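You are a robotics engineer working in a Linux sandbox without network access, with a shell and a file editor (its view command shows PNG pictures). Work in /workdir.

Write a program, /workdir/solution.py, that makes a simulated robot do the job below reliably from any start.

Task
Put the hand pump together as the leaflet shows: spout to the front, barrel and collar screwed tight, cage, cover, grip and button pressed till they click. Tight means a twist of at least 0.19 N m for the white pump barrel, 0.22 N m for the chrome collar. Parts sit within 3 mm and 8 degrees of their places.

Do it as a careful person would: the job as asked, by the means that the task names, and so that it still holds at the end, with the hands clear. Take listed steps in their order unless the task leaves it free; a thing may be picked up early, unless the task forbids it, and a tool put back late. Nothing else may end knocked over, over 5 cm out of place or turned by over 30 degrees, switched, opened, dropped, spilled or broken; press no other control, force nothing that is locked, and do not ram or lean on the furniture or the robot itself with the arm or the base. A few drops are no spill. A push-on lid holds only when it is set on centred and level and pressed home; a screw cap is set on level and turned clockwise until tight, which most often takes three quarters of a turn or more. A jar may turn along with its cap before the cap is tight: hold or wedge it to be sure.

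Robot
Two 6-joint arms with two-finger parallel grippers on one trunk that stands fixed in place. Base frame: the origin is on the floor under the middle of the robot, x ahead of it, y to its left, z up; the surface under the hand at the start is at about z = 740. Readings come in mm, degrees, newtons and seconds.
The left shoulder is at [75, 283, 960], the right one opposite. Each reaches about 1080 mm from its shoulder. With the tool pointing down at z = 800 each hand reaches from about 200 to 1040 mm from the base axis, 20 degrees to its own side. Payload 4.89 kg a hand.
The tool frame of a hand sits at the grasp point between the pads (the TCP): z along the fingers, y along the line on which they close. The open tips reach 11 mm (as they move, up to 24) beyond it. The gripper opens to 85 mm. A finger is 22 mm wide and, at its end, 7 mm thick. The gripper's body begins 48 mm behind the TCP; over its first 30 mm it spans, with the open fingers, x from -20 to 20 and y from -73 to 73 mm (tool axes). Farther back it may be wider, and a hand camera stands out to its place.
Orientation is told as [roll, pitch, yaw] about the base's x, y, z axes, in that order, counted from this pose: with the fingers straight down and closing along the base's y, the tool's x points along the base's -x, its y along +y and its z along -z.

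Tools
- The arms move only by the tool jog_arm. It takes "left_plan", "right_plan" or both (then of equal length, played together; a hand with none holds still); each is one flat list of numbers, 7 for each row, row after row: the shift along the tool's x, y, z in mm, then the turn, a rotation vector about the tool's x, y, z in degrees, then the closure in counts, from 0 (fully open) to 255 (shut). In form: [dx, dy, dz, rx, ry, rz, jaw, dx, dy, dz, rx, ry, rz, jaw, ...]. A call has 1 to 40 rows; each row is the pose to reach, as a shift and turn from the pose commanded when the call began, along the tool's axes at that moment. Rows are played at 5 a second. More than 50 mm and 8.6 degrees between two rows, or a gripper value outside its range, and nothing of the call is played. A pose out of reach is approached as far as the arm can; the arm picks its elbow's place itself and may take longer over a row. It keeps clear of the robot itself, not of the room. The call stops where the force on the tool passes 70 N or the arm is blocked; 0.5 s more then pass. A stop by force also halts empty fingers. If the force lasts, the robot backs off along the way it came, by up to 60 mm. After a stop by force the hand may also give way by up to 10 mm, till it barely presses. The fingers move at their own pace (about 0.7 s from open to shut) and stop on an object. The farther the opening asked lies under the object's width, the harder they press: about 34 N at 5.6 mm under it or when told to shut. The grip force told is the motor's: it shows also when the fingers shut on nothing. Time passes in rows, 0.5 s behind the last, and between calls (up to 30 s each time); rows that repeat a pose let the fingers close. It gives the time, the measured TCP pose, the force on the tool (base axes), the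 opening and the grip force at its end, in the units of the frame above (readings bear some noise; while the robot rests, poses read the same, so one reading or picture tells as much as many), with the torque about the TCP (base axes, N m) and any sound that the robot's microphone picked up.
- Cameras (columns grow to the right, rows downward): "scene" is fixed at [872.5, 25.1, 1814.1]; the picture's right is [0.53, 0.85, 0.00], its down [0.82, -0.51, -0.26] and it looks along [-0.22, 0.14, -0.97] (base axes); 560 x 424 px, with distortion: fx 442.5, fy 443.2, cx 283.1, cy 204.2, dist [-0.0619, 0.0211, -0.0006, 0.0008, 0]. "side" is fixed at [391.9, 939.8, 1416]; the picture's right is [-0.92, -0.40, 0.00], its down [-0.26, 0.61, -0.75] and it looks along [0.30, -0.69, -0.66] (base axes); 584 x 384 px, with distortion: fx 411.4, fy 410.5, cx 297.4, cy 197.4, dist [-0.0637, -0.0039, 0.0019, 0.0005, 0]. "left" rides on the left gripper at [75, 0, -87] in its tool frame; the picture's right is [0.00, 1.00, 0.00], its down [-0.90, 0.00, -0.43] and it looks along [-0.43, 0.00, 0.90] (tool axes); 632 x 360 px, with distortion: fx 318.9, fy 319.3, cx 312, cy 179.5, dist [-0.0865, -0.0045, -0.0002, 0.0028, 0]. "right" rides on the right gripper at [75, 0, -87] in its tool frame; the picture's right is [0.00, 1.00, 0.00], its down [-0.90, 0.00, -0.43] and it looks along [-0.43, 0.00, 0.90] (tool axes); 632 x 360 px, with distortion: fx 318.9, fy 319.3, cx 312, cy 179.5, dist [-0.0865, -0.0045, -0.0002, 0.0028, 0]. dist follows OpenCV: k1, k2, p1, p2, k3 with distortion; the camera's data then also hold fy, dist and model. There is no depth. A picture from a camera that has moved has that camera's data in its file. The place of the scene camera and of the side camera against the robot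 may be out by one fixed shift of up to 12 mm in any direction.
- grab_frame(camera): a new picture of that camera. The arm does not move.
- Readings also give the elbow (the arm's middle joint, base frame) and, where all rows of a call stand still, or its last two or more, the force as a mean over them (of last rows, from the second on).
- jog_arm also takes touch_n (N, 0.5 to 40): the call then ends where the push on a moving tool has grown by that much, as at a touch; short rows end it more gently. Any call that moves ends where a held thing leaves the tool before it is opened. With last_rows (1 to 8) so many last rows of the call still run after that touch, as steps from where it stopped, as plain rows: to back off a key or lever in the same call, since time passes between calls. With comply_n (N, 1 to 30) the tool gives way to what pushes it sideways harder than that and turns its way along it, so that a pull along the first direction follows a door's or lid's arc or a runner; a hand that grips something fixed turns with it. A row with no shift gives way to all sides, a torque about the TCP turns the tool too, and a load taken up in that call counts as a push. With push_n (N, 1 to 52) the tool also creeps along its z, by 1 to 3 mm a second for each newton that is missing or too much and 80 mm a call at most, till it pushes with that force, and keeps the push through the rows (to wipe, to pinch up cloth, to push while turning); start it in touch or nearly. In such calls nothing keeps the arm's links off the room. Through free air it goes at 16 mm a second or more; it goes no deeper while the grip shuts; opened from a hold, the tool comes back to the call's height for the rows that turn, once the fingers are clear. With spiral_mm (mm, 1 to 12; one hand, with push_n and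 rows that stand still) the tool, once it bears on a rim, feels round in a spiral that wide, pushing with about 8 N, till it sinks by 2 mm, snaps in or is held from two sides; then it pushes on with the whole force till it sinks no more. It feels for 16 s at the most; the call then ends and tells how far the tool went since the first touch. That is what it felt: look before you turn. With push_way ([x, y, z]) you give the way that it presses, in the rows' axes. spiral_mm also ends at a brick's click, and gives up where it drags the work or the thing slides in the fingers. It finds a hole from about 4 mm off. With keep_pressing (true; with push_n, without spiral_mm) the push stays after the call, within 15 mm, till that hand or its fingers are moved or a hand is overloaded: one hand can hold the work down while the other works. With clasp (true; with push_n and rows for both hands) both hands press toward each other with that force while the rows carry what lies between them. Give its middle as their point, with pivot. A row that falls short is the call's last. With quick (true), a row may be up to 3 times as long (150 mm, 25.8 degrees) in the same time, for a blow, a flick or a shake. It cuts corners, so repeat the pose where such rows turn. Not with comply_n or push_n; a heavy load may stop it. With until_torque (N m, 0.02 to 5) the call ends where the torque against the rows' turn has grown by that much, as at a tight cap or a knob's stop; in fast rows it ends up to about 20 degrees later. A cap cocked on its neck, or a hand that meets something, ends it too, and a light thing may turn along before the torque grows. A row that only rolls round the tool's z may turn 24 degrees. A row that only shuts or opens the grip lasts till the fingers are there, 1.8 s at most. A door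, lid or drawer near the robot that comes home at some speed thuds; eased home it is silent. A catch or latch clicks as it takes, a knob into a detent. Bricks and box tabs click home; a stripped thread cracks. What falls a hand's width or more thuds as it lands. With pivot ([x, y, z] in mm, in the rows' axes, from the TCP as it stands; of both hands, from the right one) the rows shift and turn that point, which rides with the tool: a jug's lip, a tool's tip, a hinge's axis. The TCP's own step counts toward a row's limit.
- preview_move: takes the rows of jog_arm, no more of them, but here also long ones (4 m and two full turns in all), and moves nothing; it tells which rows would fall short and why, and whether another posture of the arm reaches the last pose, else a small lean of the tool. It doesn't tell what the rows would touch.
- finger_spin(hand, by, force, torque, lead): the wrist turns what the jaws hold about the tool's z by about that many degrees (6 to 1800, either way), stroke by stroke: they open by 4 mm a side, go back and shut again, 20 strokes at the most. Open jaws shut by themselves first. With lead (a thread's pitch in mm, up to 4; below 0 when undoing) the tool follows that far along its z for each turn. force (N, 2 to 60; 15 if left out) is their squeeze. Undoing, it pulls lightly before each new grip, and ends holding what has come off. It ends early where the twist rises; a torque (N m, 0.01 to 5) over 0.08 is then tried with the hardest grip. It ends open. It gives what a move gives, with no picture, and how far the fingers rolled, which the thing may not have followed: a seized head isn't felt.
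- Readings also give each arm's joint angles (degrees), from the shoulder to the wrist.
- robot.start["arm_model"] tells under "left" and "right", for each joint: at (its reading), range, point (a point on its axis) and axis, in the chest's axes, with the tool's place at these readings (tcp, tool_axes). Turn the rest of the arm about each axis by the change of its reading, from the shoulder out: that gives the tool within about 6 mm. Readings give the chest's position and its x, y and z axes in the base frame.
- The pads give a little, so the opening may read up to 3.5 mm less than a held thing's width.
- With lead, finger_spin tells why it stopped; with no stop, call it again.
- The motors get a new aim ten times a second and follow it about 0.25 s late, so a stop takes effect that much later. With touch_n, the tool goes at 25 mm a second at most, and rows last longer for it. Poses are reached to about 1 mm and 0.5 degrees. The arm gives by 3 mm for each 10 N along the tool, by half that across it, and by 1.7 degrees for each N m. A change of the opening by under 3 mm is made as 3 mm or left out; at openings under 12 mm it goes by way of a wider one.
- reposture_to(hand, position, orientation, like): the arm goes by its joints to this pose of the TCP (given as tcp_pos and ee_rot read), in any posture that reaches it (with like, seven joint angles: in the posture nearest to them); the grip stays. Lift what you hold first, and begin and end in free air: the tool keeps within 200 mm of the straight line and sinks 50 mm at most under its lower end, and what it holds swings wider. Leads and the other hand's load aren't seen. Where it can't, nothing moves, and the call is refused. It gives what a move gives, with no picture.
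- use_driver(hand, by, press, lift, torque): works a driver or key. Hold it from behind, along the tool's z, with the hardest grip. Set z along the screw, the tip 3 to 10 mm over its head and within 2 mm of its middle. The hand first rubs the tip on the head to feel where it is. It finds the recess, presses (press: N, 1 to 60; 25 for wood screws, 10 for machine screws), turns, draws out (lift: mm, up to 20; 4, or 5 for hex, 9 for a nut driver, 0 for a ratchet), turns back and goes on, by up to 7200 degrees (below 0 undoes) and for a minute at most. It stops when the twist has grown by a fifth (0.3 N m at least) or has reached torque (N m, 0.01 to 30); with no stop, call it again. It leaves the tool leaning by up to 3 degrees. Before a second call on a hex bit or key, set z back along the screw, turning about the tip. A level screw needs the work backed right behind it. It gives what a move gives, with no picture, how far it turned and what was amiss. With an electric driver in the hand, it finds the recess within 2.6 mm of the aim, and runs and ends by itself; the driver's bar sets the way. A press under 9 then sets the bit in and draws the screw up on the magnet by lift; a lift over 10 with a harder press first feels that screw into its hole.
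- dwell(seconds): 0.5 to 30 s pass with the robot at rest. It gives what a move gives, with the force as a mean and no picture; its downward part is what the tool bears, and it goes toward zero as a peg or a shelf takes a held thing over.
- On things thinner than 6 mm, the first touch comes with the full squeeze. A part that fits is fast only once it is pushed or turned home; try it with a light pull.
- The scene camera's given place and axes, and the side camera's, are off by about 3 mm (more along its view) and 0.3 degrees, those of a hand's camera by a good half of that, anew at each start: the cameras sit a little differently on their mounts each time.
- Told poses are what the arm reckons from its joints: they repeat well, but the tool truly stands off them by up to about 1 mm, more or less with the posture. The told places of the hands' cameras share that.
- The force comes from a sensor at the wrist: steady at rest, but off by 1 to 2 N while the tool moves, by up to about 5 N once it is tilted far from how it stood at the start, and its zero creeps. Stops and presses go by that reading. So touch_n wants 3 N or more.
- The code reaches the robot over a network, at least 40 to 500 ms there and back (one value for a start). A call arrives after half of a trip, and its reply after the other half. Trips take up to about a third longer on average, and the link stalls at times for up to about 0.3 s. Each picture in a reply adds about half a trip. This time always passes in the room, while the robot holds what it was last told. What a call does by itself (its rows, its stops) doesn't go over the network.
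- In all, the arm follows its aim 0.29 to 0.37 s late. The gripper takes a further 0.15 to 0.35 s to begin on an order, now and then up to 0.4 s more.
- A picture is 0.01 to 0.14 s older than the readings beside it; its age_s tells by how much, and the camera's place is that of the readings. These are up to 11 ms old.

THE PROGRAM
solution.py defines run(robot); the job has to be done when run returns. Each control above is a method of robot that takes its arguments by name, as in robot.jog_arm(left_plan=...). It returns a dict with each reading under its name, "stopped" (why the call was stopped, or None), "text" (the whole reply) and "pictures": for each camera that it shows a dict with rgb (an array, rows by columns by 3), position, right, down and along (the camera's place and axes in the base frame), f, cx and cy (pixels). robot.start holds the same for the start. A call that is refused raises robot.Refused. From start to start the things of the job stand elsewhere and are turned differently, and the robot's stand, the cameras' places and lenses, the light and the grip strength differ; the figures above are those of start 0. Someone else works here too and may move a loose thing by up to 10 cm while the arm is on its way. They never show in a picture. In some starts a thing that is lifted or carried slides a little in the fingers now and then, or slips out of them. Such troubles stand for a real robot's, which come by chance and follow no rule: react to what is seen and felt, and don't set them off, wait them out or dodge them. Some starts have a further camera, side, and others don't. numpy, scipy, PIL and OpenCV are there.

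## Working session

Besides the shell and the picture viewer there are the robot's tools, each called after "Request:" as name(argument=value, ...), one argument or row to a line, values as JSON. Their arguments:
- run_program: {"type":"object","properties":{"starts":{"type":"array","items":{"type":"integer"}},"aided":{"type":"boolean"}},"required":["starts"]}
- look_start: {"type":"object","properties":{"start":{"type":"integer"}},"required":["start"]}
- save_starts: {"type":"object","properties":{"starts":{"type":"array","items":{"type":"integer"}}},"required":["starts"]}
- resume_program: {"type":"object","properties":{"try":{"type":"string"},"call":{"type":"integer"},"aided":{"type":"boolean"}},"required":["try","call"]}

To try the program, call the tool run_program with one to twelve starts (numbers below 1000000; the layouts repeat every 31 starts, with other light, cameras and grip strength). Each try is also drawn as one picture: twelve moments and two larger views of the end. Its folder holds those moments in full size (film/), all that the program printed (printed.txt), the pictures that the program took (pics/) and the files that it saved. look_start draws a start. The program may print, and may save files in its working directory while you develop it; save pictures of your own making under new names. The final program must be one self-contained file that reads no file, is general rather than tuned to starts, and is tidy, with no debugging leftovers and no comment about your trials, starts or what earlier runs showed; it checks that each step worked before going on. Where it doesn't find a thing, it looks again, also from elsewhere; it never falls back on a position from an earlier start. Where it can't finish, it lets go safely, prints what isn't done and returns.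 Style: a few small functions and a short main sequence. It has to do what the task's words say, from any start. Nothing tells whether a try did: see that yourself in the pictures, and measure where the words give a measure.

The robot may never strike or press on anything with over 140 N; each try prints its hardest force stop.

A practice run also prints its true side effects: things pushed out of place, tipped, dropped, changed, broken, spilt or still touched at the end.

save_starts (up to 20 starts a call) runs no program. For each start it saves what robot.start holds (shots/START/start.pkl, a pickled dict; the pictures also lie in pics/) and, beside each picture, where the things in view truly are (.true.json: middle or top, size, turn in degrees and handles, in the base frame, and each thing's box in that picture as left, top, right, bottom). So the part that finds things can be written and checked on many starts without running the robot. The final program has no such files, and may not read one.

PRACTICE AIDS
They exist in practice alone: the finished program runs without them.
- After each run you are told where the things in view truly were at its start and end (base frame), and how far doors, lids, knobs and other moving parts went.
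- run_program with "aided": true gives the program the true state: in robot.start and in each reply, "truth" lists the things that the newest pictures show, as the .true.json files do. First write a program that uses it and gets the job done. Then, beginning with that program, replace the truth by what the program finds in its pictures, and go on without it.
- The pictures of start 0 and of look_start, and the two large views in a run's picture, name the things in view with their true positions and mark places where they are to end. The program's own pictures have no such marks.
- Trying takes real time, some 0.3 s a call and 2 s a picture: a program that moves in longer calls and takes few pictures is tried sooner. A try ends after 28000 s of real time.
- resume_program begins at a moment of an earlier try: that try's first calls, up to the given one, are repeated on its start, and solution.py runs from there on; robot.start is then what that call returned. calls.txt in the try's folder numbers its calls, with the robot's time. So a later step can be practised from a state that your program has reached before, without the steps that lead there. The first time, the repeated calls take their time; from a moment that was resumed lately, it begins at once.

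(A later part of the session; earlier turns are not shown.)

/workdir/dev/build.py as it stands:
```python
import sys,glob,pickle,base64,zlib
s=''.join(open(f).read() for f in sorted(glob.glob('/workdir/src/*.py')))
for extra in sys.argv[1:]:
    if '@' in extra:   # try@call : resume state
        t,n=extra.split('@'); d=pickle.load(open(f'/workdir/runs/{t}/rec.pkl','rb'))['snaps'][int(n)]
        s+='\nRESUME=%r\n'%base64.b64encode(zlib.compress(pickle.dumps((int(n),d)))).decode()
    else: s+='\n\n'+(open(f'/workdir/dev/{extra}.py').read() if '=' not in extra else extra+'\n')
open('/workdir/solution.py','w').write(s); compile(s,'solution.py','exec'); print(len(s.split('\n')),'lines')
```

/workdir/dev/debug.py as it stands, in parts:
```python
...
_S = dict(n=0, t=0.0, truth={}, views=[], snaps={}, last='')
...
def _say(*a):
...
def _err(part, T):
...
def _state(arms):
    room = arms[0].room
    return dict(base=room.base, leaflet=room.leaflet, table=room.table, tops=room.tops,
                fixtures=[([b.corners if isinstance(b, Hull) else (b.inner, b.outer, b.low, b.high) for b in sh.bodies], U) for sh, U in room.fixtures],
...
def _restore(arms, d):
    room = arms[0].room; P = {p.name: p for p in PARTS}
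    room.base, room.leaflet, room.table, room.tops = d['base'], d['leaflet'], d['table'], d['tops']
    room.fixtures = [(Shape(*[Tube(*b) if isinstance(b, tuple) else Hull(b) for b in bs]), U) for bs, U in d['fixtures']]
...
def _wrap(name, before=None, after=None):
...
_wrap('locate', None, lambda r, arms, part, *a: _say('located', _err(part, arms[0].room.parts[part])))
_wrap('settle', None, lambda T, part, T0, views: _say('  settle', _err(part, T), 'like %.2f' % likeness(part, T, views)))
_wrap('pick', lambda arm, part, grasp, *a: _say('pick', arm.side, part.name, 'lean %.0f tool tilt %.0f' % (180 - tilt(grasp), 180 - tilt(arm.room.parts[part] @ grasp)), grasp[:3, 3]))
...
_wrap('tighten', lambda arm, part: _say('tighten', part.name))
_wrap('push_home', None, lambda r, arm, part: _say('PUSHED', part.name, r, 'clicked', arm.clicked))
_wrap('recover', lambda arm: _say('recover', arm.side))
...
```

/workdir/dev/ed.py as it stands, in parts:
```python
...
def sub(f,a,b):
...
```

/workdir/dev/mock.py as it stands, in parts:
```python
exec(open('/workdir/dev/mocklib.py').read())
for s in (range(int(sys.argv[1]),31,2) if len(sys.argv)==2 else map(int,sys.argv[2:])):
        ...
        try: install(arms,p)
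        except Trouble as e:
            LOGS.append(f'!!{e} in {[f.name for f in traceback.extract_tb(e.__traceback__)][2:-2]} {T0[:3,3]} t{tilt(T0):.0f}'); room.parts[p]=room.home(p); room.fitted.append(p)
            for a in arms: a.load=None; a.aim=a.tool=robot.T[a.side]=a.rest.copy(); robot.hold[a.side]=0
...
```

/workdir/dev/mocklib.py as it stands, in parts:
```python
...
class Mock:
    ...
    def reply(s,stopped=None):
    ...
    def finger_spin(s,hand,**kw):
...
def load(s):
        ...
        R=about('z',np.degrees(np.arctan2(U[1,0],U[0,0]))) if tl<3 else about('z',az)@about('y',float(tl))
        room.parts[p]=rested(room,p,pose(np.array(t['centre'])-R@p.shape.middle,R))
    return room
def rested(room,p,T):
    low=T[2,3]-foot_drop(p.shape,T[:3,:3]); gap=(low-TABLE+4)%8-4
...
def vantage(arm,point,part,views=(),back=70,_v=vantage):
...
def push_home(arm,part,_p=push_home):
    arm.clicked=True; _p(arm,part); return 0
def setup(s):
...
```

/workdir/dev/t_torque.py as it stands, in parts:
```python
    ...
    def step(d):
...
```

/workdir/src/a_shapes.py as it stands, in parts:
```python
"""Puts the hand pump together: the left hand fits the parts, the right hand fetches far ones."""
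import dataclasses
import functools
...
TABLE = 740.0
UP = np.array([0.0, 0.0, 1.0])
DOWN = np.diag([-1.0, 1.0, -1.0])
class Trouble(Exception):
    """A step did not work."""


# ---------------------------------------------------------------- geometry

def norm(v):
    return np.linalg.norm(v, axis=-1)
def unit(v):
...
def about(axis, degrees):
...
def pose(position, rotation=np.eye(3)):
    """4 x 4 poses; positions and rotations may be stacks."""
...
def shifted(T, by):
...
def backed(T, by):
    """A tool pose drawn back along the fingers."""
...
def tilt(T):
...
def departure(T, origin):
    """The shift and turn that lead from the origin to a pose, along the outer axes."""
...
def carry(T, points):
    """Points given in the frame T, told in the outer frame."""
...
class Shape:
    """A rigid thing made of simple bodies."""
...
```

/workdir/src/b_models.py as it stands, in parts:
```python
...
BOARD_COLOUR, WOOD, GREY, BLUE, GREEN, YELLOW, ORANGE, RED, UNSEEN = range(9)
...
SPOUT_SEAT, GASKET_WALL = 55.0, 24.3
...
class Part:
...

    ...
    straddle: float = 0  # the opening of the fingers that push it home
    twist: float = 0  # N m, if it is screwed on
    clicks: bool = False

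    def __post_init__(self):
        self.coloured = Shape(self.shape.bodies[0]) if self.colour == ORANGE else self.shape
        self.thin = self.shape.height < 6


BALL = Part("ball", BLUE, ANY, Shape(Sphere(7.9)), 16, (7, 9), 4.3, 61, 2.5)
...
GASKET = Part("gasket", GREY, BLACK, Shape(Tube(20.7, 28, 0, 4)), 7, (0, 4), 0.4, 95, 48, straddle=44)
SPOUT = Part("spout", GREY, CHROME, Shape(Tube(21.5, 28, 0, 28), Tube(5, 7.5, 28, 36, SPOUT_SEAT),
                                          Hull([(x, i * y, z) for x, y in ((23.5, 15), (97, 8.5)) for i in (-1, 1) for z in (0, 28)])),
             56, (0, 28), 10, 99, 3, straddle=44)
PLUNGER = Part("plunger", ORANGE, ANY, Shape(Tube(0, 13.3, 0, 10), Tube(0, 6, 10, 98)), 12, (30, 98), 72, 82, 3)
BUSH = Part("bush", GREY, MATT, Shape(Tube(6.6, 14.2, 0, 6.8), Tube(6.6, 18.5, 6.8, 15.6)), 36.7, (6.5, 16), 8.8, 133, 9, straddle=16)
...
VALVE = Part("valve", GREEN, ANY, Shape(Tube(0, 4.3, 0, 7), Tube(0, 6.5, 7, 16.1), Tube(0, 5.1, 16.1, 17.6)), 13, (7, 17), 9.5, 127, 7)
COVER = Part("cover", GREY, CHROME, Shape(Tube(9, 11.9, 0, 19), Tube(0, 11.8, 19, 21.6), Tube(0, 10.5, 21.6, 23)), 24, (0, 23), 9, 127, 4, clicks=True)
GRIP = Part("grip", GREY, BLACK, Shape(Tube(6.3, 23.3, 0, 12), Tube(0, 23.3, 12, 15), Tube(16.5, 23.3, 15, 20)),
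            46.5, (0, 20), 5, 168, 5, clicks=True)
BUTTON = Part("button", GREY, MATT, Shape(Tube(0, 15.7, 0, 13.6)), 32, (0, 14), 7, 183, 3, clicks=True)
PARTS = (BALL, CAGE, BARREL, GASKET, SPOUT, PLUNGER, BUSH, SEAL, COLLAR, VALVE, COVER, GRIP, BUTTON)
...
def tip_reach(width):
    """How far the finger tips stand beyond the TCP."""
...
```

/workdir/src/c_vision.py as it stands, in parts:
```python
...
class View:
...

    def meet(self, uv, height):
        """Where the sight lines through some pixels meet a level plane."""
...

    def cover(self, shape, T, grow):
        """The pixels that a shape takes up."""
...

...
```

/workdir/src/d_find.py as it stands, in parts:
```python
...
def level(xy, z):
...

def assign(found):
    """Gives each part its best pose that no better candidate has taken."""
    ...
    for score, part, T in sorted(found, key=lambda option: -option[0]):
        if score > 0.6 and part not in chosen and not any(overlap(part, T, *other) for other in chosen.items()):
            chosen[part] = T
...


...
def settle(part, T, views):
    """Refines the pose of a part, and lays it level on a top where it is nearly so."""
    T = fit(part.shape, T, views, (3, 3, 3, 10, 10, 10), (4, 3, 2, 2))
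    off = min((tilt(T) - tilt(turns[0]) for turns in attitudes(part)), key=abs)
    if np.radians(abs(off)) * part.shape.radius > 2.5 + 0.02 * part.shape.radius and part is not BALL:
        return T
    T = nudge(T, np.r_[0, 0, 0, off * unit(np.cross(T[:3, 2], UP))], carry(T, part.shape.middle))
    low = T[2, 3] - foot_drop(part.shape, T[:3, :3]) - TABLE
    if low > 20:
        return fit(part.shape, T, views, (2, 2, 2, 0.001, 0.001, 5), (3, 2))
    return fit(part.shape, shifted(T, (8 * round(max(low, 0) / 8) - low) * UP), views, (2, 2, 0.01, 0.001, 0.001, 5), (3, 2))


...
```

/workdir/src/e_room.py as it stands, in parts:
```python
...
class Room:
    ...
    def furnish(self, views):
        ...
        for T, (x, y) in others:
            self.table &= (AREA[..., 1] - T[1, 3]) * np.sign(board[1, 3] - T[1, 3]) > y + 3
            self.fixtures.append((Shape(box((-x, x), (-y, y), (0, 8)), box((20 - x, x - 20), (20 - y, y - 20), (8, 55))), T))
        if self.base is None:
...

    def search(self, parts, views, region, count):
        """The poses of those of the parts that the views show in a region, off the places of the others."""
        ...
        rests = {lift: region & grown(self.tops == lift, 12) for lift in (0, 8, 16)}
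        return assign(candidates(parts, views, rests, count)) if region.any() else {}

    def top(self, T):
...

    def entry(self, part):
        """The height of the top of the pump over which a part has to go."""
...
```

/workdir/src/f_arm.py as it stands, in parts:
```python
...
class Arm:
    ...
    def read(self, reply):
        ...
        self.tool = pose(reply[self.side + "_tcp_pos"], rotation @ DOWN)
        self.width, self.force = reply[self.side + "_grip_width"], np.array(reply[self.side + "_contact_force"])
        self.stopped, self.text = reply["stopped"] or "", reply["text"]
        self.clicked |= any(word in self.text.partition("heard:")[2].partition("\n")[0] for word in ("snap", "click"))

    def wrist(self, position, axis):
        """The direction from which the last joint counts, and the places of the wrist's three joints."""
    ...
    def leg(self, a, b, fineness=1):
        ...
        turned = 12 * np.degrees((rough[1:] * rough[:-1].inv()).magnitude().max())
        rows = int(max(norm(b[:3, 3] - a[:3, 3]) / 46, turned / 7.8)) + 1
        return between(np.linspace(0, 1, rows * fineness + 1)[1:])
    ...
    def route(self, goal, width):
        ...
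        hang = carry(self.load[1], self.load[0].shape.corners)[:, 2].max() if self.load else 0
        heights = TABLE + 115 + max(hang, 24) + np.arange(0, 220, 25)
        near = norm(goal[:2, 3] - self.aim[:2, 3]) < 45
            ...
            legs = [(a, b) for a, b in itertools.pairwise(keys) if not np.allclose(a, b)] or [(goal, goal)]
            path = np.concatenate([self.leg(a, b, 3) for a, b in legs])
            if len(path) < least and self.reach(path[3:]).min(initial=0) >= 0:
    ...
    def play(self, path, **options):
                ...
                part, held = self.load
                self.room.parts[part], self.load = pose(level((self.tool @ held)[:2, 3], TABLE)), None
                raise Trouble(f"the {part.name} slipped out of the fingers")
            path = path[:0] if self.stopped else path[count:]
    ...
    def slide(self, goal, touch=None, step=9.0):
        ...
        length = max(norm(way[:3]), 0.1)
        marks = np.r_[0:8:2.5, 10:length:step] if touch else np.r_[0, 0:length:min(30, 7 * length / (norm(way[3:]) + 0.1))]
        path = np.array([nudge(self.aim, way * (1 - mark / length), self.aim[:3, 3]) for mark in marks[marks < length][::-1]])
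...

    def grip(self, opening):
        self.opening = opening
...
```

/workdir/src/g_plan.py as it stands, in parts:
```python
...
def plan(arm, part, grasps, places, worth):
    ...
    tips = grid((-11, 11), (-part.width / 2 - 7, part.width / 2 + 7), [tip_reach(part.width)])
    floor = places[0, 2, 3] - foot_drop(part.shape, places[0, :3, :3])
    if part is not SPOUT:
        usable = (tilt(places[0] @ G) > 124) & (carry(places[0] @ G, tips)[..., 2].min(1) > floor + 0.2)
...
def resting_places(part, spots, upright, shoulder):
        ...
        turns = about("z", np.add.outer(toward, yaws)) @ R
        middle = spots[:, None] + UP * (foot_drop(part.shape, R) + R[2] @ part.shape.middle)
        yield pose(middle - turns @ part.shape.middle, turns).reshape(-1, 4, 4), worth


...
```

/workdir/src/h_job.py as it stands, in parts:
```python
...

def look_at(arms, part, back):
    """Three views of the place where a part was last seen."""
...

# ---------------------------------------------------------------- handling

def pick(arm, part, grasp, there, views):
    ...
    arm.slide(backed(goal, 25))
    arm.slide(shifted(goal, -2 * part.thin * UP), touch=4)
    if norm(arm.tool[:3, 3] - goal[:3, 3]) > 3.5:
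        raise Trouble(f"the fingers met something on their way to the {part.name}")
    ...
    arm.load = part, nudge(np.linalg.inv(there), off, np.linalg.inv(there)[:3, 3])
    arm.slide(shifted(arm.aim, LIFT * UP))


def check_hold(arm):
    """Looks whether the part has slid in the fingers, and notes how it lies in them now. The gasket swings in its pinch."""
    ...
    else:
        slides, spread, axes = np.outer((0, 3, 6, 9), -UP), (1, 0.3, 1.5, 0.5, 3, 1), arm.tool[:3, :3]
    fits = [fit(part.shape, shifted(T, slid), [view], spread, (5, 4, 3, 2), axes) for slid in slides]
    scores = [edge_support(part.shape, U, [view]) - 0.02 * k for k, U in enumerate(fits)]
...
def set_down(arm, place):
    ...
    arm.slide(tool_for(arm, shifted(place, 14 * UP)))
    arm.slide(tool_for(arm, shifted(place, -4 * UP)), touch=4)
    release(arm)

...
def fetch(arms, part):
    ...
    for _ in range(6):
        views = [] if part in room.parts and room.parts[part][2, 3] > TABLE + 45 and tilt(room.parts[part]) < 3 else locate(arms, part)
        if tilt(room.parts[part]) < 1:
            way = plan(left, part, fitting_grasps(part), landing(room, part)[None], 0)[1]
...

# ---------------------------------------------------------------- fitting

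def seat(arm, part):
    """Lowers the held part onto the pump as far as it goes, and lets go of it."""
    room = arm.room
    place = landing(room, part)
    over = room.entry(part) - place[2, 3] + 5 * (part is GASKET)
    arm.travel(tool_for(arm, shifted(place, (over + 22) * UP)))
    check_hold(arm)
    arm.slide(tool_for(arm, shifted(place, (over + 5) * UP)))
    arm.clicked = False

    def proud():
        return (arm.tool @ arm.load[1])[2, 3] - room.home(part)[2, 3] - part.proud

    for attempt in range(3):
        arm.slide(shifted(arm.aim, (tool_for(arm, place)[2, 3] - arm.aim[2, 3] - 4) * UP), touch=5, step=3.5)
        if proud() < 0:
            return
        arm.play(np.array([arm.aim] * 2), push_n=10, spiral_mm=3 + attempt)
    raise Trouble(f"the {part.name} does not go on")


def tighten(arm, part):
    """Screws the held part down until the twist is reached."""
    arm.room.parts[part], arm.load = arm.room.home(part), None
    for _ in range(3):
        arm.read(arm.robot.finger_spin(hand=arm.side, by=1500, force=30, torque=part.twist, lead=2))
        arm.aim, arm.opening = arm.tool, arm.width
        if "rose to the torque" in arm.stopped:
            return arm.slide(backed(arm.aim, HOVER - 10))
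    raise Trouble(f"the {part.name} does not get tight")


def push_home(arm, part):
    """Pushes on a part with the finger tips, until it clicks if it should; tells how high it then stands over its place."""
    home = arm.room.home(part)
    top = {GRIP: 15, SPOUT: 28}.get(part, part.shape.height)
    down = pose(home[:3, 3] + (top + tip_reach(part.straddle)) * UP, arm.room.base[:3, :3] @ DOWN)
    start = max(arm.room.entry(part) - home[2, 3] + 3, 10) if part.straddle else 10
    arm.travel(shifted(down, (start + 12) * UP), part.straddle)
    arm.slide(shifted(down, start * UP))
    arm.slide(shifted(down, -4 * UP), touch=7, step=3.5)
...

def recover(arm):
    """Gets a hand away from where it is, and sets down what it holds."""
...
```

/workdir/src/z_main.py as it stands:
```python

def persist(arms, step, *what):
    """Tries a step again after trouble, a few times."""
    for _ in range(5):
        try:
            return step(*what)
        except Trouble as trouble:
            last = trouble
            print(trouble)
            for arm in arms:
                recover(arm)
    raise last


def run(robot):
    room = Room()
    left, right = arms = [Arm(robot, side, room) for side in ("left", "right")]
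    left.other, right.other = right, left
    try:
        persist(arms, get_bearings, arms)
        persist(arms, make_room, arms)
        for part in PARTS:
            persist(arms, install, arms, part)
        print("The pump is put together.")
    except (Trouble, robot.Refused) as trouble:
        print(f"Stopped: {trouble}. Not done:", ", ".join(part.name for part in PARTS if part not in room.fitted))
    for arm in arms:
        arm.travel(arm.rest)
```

```bash
cd /workdir; J=/tmp/bash_jobs.1000/658e62cd95ab; cat $J/rc 2>/dev/null; cat $J/stdout $J/stderr; wc -l /tmp/o0 /tmp/o1; pgrep -af b.py
```

```text
0

ball:  0.99 | 0.96 | 1.03 | 0.95 | 1.02 | 0.88 | 1.03 | 0.87 | 0.94 | 0.95 | 0.87 | 1.03 | 0.97 | 0.99 | 0.90 | 1.01 | 0.99 | 0.87 | 1.03 | 0.82 |
cage:  0.97 | 0.96 | 0.97 | 0.99 | 0.97 | 0.91 | 1.00 | 0.89 | 0.84 | 0.95 | 0.94 | 1.01 | 0.96 | 0.95 | 0.92 | 0.93 | 1.01 | 0.96 | 1.01 | 0.92 |
barrel:  0.84>-0.14col | EMPTY -0.70 | 0.79>-0.13col | 0.86>-0.19col | EMPTY -0.65 | 0.84>-0.16col | 0.89>-0.10col | 0.64>-0.17col | 0.79>-0.22col | 0.71>-0.16col | 0.84>-0.17col | 0.77>-0.07col | 0.80>-0.06col | 0.84>-0.14col | 0.79>-0.19col | 0.89>-0.14col | 0.89>-0.18col | 0.84>-0.09col | 0.77>-0.07but | 0.76>-0.21col |
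gasket:  0.70>-0.33gri | 0.72>-0.30gri | 0.83>-0.39gri | 0.75>-0.40gri | 0.58>-0.43gri | 0.66>-0.35gri | 0.80>-0.36gri | 0.56>-0.37gri | 0.63>-0.48gri | 0.65>-0.36gri | 0.79>-0.31gri | 0.82>-0.21gri | 0.67>-0.26gri | 0.71>-0.24gri | 0.69>-0.27gri | 0.74>-0.25gri | 0.66>-0.27gri | 0.78>-0.23gri | 0.76>-0.24gri | 0.59>-0.34gri |
spout:  0.55 | 0.59 | 0.59 | 0.52 | 0.58 | 0.56 | 0.54 | 0.58 | 0.51 | 0.53 | 0.44 t4/0 | 0.64 | -0.12 t180/0 e[-0.2 -4.7 0. ] | 0.60 | 0.59 | 0.58 | 0.61 | 0.56 | 0.58 | 0.62 |
plunger:  0.83 | 0.83 | 0.77 | 0.72 | 0.70 e[-0.2 2.7 0.1] | 0.63 | 0.88 | 0.70 | 0.79 | 0.81 | 0.61 | 0.84 | 0.46 | 0.83 | 0.78 | 0.74 | 0.80 | 0.76 | 0.77 | 0.66 |
bush:  0.79>0.32but | 0.91>0.35but | 0.87>0.26but | 0.65>0.32but | 0.85>0.27but | 0.63>0.30but | 0.98>0.34but | 0.69>0.22but | 0.84>0.27but | 0.78>0.33but | 0.74>0.38but | 0.81>0.29but | 0.68>0.42but | 0.60>0.22but | 0.90>0.40but | 0.79>0.29but | 0.81>0.19but | 0.78>0.38but | 0.74>0.25but | 0.88>0.48but |
seal:  0.82 | 0.91 | 0.88 | 0.83 | 0.86 | 0.73 | 0.91 | 0.83 | 0.82 | 0.92 | 0.88 | 0.92 | 0.89 | 0.86 | 0.76 | 0.83 | 0.89 | 0.91 | 0.91 | 0.80 |
collar:  0.57>-0.12bar | 0.58>-0.21bus | EMPTY -0.70 | EMPTY -0.41 | 0.59>-0.09gri | 0.64>-0.19bar | 0.57>-0.20bar | 0.65>-0.23bar | 0.67>-0.20bar | 0.62>-0.17bar | 0.65>-0.17cov | 0.66>-0.13cov | 0.68>-0.10cov | 0.68>-0.03cov | 0.58>-0.18cov | 0.66>-0.21bar | 0.56>-0.21bar | 0.67>-0.12cov | 0.73>-0.14cov | 0.38>-0.30bus |
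valve:  0.78 | 0.83 | 0.91 | 0.77 | 0.86 | 0.78 | 0.68 | 0.64 | 0.69 | 0.77 | 0.80 | 0.81 | 0.82 | 0.77 | 0.69 | 0.87 | 0.84 | 0.79 | 0.86 | 0.73 |
cover:  0.68>0.17but | 0.71>0.25but | 0.71>0.18but | 0.78>0.15but | 0.61>0.15but | 0.69>0.20but | 0.83>0.09but | 0.58>0.17but | 0.62>0.11but | 0.72>0.23but | 0.72>0.26but | 0.62>0.13but | 0.76>0.16but | 0.70>0.21but | 0.69>0.17but | 0.66>0.20but | 0.69>0.19but | 0.68>0.27but | 0.79>0.03but | 0.55>0.14but |
grip:  0.89>-0.14gas | 0.91>-0.13gas | 0.88>-0.12gas | 0.90>-0.17gas | 0.90>-0.13gas | 0.84>-0.16gas | 0.86>-0.14gas | 0.87>-0.18gas | 0.78>-0.16gas | 0.84>-0.21gas | 0.91>-0.01gas | 0.88>-0.02gas | 0.89>-0.01gas | 0.88>0.02gas | 0.88>-0.05gas | 0.87>-0.04gas | 0.79>-0.06gas | 0.89>-0.02gas | 0.90>-0.07gas | 0.77>-0.05gas |
button:  0.64>0.31bus | 0.80>0.28bus | 0.68>0.35bus | 0.70>0.32bus | 0.73>0.29bus | 0.71>0.30bus | 0.80>0.40bus | 0.62>0.23bus | 0.72>0.34bus | 0.73>0.30bus | 0.67>0.38bus | 0.78>0.38bus | 0.68>0.35bus | 0.57>0.28bus | 0.67>0.32bus | 0.71>0.32bus | EMPTY -0.63 | 0.71>0.34bus | 0.73>0.35bus | 0.48>0.22cov |
real	10m31.960s
user	20m27.810s
sys	0m1.332s
 130 /tmp/o0
 130 /tmp/o1
 260 total
```

```bash
cd /workdir && cat > /tmp/a.py <<'E'
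exec(open('/workdir/dev/ed.py').read())
# --- shapes / models
sub('a_','''    """A step did not work."""
''','''    """A step did not work."""


class Lost(Exception):
    """A part is nowhere to be seen."""
''')
sub('b_','''    twist: float = 0 ''','''    top: float = 0  # z at which they push, if that is not its very top
    twist: float = 0 ''')
sub('b_','''        self.thin = self.shape.height < 6
''','''        self.thin = self.shape.height < 6
        self.top = self.top or np.ceil(self.shape.height)
''')
sub('b_','56, (0, 28), 10, 99, 3, straddle=44)','56, (0, 28), 10, 99, 3, straddle=44, top=28)')
sub('b_','46.5, (0, 20), 5, 168, 5, clicks=True)','46.5, (0, 20), 5, 168, 9, top=15, clicks=True)')
sub('b_','9, 127, 4, clicks=True)','9, 127, 7, clicks=True)')
sub('b_','7, 183, 3, clicks=True)','7, 183, 7, clicks=True)')
# --- finding
sub('d_','''    T = fit(part.shape, T, views, (3, 3, 3, 10, 10, 10), (4, 3, 2, 2))
    off = min((tilt(T) - tilt(turns[0]) for turns in attitudes(part)), key=abs)
    if np.radians(abs(off)) * part.shape.radius > 2.5 + 0.02 * part.shape.radius and part is not BALL:
        return T
    T = nudge(T, np.r_[0, 0, 0, off * unit(np.cross(T[:3, 2], UP))], carry(T, part.shape.middle))
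    low = T[2, 3] - foot_drop(part.shape, T[:3, :3]) - TABLE
    if low > 20:
        return fit(part.shape, T, views, (2, 2, 2, 0.001, 0.001, 5), (3, 2))
    return fit(part.shape, shifted(T, (8 * round(max(low, 0) / 8) - low) * UP), views, (2, 2, 0.01, 0.001, 0.001, 5), (3, 2))
''','''    free = fit(part.shape, T, views, (3, 3, 3, 10, 10, 10), (4, 3, 2, 2))
    off = min((tilt(free) - tilt(turns[0]) for turns in attitudes(part)), key=abs)
    T = nudge(free, np.r_[0, 0, 0, off * unit(np.cross(free[:3, 2], UP))], carry(free, part.shape.middle))
    low = T[2, 3] - foot_drop(part.shape, T[:3, :3]) - TABLE
    drop = min(low - np.array([0, 8, 16, 20]), key=abs) * (low < 24)
    T = fit(part.shape, shifted(T, -drop * UP), views, (2, 2, 0.01 if low < 24 else 2, 0.001, 0.001, 5), (3, 2))
    slight = np.radians(abs(off)) * part.shape.radius < 2.5 + 0.02 * part.shape.radius
    return T if slight or part is BALL or edge_support(part.shape, T, views) > 0.9 * edge_support(part.shape, free, views) else free
''')
# --- room
sub('e_','''            self.table &= (AREA[..., 1] - T[1, 3]) * np.sign(board[1, 3] - T[1, 3]) > y + 3
''','''            self.table &= ((AREA[..., 1] - T[1, 3]) * np.sign(board[1, 3] - T[1, 3]) > y + 3) | (abs(AREA[..., 0] - T[0, 3]) > x + 15)
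''')
sub('e_','''    def search(self, parts, views, region, count):''','''    def search(self, parts, views, region, count, least=0.6):''')
sub('e_','''        return assign(candidates(parts, views, rests, count)) if region.any() else {}
''','''        return assign(candidates(parts, views, rests, count), least) if region.any() else {}

    def around(self, part, radius):
        return norm(AREA - carry(self.parts[part], part.coloured.middle)[:2]) < radius

    def inspect(self, part, views):
        """Whether close views show a part about where it was; notes its pose if so."""
        lifts = np.unique(self.tops[self.around(part, part.shape.radius + 4)])
        guesses = [self.parts[part], *self.search([part], views, self.around(part, 25), 2).values()]
        score, T = max((examine(part, T, views, lifts) for T in guesses), key=lambda option: option[0])
        twin = {BUSH: BUTTON, BUTTON: BUSH}.get(part)
        if twin in self.loose() and examine(twin, T, views, lifts)[0] > max(score, 0.3):
            self.parts[part], self.parts[twin] = self.parts[twin], T
            return False
        if score > 0.25:
            self.parts[part] = T
        return score > 0.25

    def review(self, views):
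        """Follows loose parts that the views show to have left their places."""
        for part in self.loose():
            T = self.parts[part]
            near = [view for view in views if np.all(view.colours(carry(T, part.shape.corners)) != UNSEEN)]
            if near and likeness(part, T, near) < -0.3:
                self.parts.update(self.search([part], views, self.around(part, 125), 3, 1.5))

    def loose(self):
        return [part for part in self.parts if part not in self.fitted]
''')
sub('d_','def assign(found):','def assign(found, least):'); sub('d_','if score > 0.6 and','if score > least and')
sub('e_','''    def entry(self, part):''','''    def standoff(self, part):
        """How high a part stands over its place on the pump; infinite if it is elsewhere."""
        off = self.parts.get(part, np.eye(4))[:3, 3] - self.home(part)[:3, 3]
        return off[2] if norm(off[:2]) < 12 and off[2] > -10 else np.inf

    def threaded(self, part):
        return part.twist and self.standoff(part) < part.proud

    def drop(self, part):
        """Notes that a part has fallen onto the table from where it was."""
        self.parts[part] = rested(part, carry(self.parts[part], part.shape.middle)[:2], np.eye(3), 0)

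    def entry(self, part):''')
# --- arm
sub('f_','''        self.width, self.force = reply[self.side + "_grip_width"], np.array(reply[self.side + "_contact_force"])
        self.stopped, self.text = reply["stopped"] or "", reply["text"]
        self.clicked |= any(word in self.text.partition("heard:")[2].partition("\\n")[0] for word in ("snap", "click"))
''','''        self.width, self.stopped = reply[self.side + "_grip_width"], reply["stopped"] or ""
        self.clicked |= any(word in reply["text"].partition("heard:")[2].partition("\\n")[0] for word in ("snap", "click"))
''')
sub('f_','''        rows = int(max(norm(b[:3, 3] - a[:3, 3]) / 46, turned / 7.8)) + 1''','''        rows = int(max(norm(b[:3, 3] - a[:3, 3]) / (18 if self.load else 46), turned / 7.8)) + 1''')
sub('f_','''        heights = TABLE + 115 + max(hang, 24) + np.arange(0, 220, 25)''','''        heights = TABLE + max(hang, 24) + np.arange(65 if self.load else 115, 330, 25)''')
sub('f_','''            path = np.concatenate([self.leg(a, b, 3) for a, b in legs])''','''            path = np.concatenate([self.leg(a, b, 2 if self.load else 3) for a, b in legs])''')
sub('f_','''                self.room.parts[part], self.load = pose(level((self.tool @ held)[:2, 3], TABLE)), None
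''','''                self.room.parts[part], self.load = self.tool @ held, None
                if self.room.standoff(part) == np.inf:
                    self.room.drop(part)
''')
sub('f_','''np.r_[0, 0:length:min(30, 7 * length''','''np.r_[0, 0:length:min(15 if self.load else 30, 7 * length''')
sub('f_','''    def grip(self, opening):''','''    def feel(self, goal, least, touch=5, step=3.5):
        """Feels its way toward a pose; a touch more than the least distance short of it is made sure of."""
        for _ in range(3):
            before = self.tool
            self.slide(goal, touch, step)
            if norm(self.tool[:3, 3] - goal[:3, 3]) < least or norm(self.tool[:3, 3] - before[:3, 3]) < 1.5:
                break

    def grip(self, opening):''')
sub('c_',s0:=open('/workdir/src/c_vision.py').read().split('    def meet(')[1].split('    def cover(')[0].join(['    def meet(','']),'')
# --- plan
sub('g_','''        middle = spots[:, None] + UP * (foot_drop(part.shape, R) + R[2] @ part.shape.middle)
        yield pose(middle - turns @ part.shape.middle, turns).reshape(-1, 4, 4), worth
''','''        for fall in (0,) if upright else (0, 5):
            middle = spots[:, None] + UP * (foot_drop(part.shape, R) + R[2] @ part.shape.middle + fall)
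            yield pose(middle - turns @ part.shape.middle, turns).reshape(-1, 4, 4), worth - fall / 20
''')
sub('g_','''    floor = places[0, 2, 3] - foot_drop(part.shape, places[0, :3, :3])
''','''    floor = TABLE + 8 * ((places[0, 2, 3] - foot_drop(part.shape, places[0, :3, :3]) - TABLE + 1) // 8)
''')
# --- job
s=open('/workdir/src/h_job.py').read()
def swap(s,a,b,new): return s[:s.index(a)]+new+s[s.index(b):] if b else s[:s.index(a)]+new
s=swap(s,'def look_at','# ---------------------------------------------------------------- handling','''def look_at(arms, part, back, point=None):
    """Three views of the place where a part was last seen."""
    point = carry(arms[0].room.parts[part], part.shape.middle if point is None else point)
    for arm in sorted(arms, key=lambda arm: norm(point[:2] - arm.pan[:2]) - 150 * arm.sign - 1e3 * arm.sign * (point[2] > 820)):
        views = []
        while len(views) < 3 and (T := vantage(arm, point, part, views, back)) is not None:
            arm.travel(T, OPEN)
            views.append(arm.look())
        if views:
            return views
    raise Trouble(f"no camera gets near the {part.name}")


def locate(arms, part):
    """Finds a loose part afresh: where it was, then farther round, then on the whole table."""
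    room = arms[0].room
    for aside in (0, 0, 60, -50):
        if part not in room.parts:
            survey(arms, aside)
        if part in room.parts:
            views = look_at(arms, part, 70)
            if room.inspect(part, views):
                room.review(views)
                return views
            views += look_at(arms, part, 170)
            region = room.around(part, 160)
            del room.parts[part]
            room.parts.update(room.search([part], views, region, 4))
    raise Lost(f"the {part.name} is nowhere to be seen")


def sight_spout(arms):
    """Measures how the spout is turned on the barrel, and where its valve seat is."""
    room = arms[0].room
    views = look_at(arms, SPOUT, 70, [SPOUT_SEAT, 0, 36])
    hiding = [(part.shape, room.parts[part]) for part in room.fitted if part is not SPOUT]
    starts = room.home(SPOUT) @ pose([0, 0, 0], about("z", np.arange(-9, 9.1, 3)))
    fits = [fit(SPOUT.shape, T, views, (1, 1, 0.5, 0.01, 0.01, 3), hiding=hiding) for T in starts]
    T = max(fits, key=lambda T: edge_support(SPOUT.shape, T, views, hiding))
    room.parts[SPOUT] = fit(Shape(SPOUT.shape.bodies[1]), T, views, (1, 1, 0.3, 0.01, 0.01, 0.01), (2, 2), hiding=hiding)
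    return departure(T, room.home(SPOUT))[5]


''')
s=s.replace('''    arm.slide(shifted(goal, -2 * part.thin * UP), touch=4)
''','''    arm.feel(shifted(goal, -2 * part.thin * UP), 1.5 + 2.5 * part.thin, 4, 9)
''').replace('''    arm.slide(shifted(arm.aim, LIFT * UP))


def check_hold''','''    if not room.threaded(part):
        arm.slide(shifted(arm.aim, LIFT * UP))


def check_hold''').replace('''        slides, spread, axes = np.outer((0, 3, 6, 9), -UP), (1, 0.3, 1.5, 0.5, 3, 1), arm.tool[:3, :3]
''','''        across = unit(np.cross(arm.tool[:3, 1], UP))
        axes = np.c_[across, arm.tool[:3, 1], np.cross(across, arm.tool[:3, 1])]
        slides, spread = np.outer((0, 3, 6, 9), -UP), (0.3, 0.3, 1.5, 0.5, 3, 1)
''').replace('''    arm.slide(tool_for(arm, shifted(place, -4 * UP)), touch=4)
''','''    arm.feel(tool_for(arm, shifted(place, -4 * UP)), 6, 4, 9)
''').replace('''        views = [] if part in room.parts and room.parts[part][2, 3] > TABLE + 45 and tilt(room.parts[part]) < 3 else locate(arms, part)
''','''        views = [] if room.standoff(part) < np.inf else locate(arms, part)
''')
s=swap(s,'def seat','def recover','''def seat(arm, part):
    """Lowers the held part onto the pump as far as it goes; where it meets a rim, it tries a little aside."""
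    room = arm.room
    place = landing(room, part)
    over = room.entry(part) - place[2, 3] + 5 * (part is GASKET)
    arm.travel(tool_for(arm, shifted(place, (over + 22) * UP)))
    check_hold(arm)
    for radius, way in [(0, 0), *itertools.product((1.4, 2.8), (0, 180, 60, 240, 120, 300))]:
        goal = tool_for(arm, shifted(place, about("z", float(way))[:, 0] * radius))
        arm.slide(shifted(goal, (over + 5) * UP))
        arm.feel(shifted(goal, -4 * UP), 4 + part.proud)
        if (arm.tool @ arm.load[1])[2, 3] < room.home(part)[2, 3] + part.proud:
            return
        arm.slide(shifted(goal, (over + 8) * UP), touch=15)
        if arm.stopped:
            return
    raise Trouble(f"the {part.name} does not go on")


def tighten(arm, part):
    """Screws the held part down until the twist is reached."""
    arm.room.parts[part], arm.load = arm.room.home(part), None
    for _ in range(3):
        arm.read(arm.robot.finger_spin(hand=arm.side, by=1500, force=30, torque=part.twist, lead=2))
        arm.aim, arm.opening = arm.tool, arm.width
        if "rose to the torque" in arm.stopped:
            return arm.slide(backed(arm.aim, HOVER - 10))
    raise Trouble(f"the {part.name} does not get tight")


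def push_home(arm, part):
    """Pushes on a part with the finger tips, until it clicks if it should, and notes how high it then stands."""
    room, home = arm.room, arm.room.home(part)
    down = pose(home[:3, 3] + (part.top + tip_reach(part.straddle)) * UP, room.base[:3, :3] @ DOWN)
    start = max(room.entry(part) - home[2, 3] + 3, 12) if part.straddle else 12
    room.parts[part] = home
    arm.travel(shifted(down, (start + 12) * UP), part.straddle)
    arm.slide(shifted(down, start * UP))
    arm.feel(shifted(down, -5 * UP), 6.5, 7)
    for force in (22, 36, 50) if part.clicks else (15,):
        height = arm.tool[2, 3] - down[2, 3]
        if -SEATED < height < part.proud and (not arm.clicked if part.clicks else height > 1.5 and not part.twist):
            arm.play(np.array([arm.aim] * 8), push_n=force)
            arm.slide(shifted(down, (height + 5) * UP))
            arm.feel(shifted(down, -5 * UP), 6.5, 7)
    room.parts[part] = shifted(home, (arm.tool[2, 3] - down[2, 3]) * UP)
    arm.slide(shifted(down, (start + 12) * UP))
    if room.standoff(part) < -SEATED:
        room.drop(part)


def install(arms, part):
    """Fits one part and checks that it is home. One that was left on the pump is felt for first."""
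    left, room = arms[0], arms[0].room
    left.clicked = False
    if room.standoff(part) < np.inf:
        push_home(left, part)
    if room.standoff(part) > SEATED:
        fetch(arms, part)
        if not room.threaded(part):
            seat(left, part)
        if part.twist:
            tighten(left, part)
        else:
            release(left)
        push_home(left, part)
    if room.standoff(part) > SEATED:
        raise Trouble(f"the {part.name} is not on its seat")
    room.parts[part] = room.home(part)
    if part in (SPOUT, COLLAR):
        sight_spout(arms)
    room.fitted.append(part)


''')
s=s.replace('# ---------------------------------------------------------------- fitting\n','# ---------------------------------------------------------------- fitting\n\nSEATED = 2.4\n\n')
open('/workdir/src/h_job.py','w').write(s)
open('/workdir/src/z_main.py','w').write('''

def persist(arms, step, *what):
    """Tries a step again after trouble, a few times."""
    for left in range(5, -1, -1):
        try:
            return step(*what)
        except Trouble as trouble:
            print(trouble)
            for arm in arms:
                with contextlib.suppress(Trouble):
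                    recover(arm)
            if not left:
                raise


def run(robot):
    room = Room()
    left, right = arms = [Arm(robot, side, room) for side in ("left", "right")]
    left.other, right.other = right, left
    try:
        persist(arms, get_bearings, arms)
        persist(arms, make_room, arms)
        for part in PARTS:
            persist(arms, install, arms, part)
        print("The pump is put together.")
    except (Trouble, Lost, robot.Refused) as trouble:
        print(f"Stopped: {trouble}. Not done:", ", ".join(part.name for part in PARTS if part not in room.fitted))
    for arm in arms:
        with contextlib.suppress(Trouble, robot.Refused):
            arm.travel(arm.rest)
''')
sub('a_','import dataclasses','import contextlib\nimport dataclasses')
E
python3 /tmp/a.py && python3 - <<'E'
s=open('/workdir/dev/debug.py').read()
s=s.replace("return dict(base=room.base,","return dict(board=room.board, base=room.base,").replace("    room.base, room.leaflet, room.table, room.tops = d[","    room.board = d.get('board')\n    room.base, room.leaflet, room.table, room.tops = d[")
s=s.replace("_wrap('settle', None, lambda T, part, T0, views: _say('  settle', _err(part, T), 'like %.2f' % likeness(part, T, views)))",
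"""_wrap('examine', None, lambda r, part, *a: _say('  examine %.2f' % r[0], _err(part, r[1])))
_wrap('sight_spout', None, lambda r, arms: _say('spout yaw %.1f' % r, 'seat', carry(arms[0].room.parts[SPOUT], [SPOUT_SEAT, 0, 0]), _S['truth'].get('spout', {}).get('yaw')))
_wrap('make_room'); _wrap('fetch'); _wrap('move')
def _review(self, views, _f=Room.review):
    old = dict(self.parts); _f(self, views)
    for p, T in self.parts.items():
        if T is not old.get(p): _say('REVIEW moved', _err(p, T))
Room.review = _review""")
s=s.replace("_say('PUSHED', part.name, r, 'clicked', arm.clicked)","_say('PUSHED', part.name, '%.1f' % arm.room.standoff(part), 'clicked', arm.clicked)")
s=s.replace("except Trouble as e:\n            if not","except (Trouble, Lost) as e:\n            if not")
open('/workdir/dev/debug.py','w').write(s)
s=open('/workdir/dev/mocklib.py').read()
s=s.replace("    arm.clicked=True; _p(arm,part); return 0","    arm.clicked=True; _p(arm,part); arm.room.parts[part]=arm.room.home(part)\nsight_spout=lambda arms:0")
s=s.replace("def rested(room,p,T)","def rested2(room,p,T)").replace("=rested(room,p,","=rested2(room,p,")
open('/workdir/dev/mocklib.py','w').write(s)
E
python3 dev/build.py debug && time python3 dev/mock.py 0 8 0
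```

```text
1663 lines
8 843s cpu16 barrel:l46/52 seal:l15/15 valve:r45/135,l45/45
0 803s cpu15 barrel:l46/52 gasket:l8/20,l20/20 cover:r44/45
real	0m32.313s
user	0m36.640s
sys	0m0.326s
```

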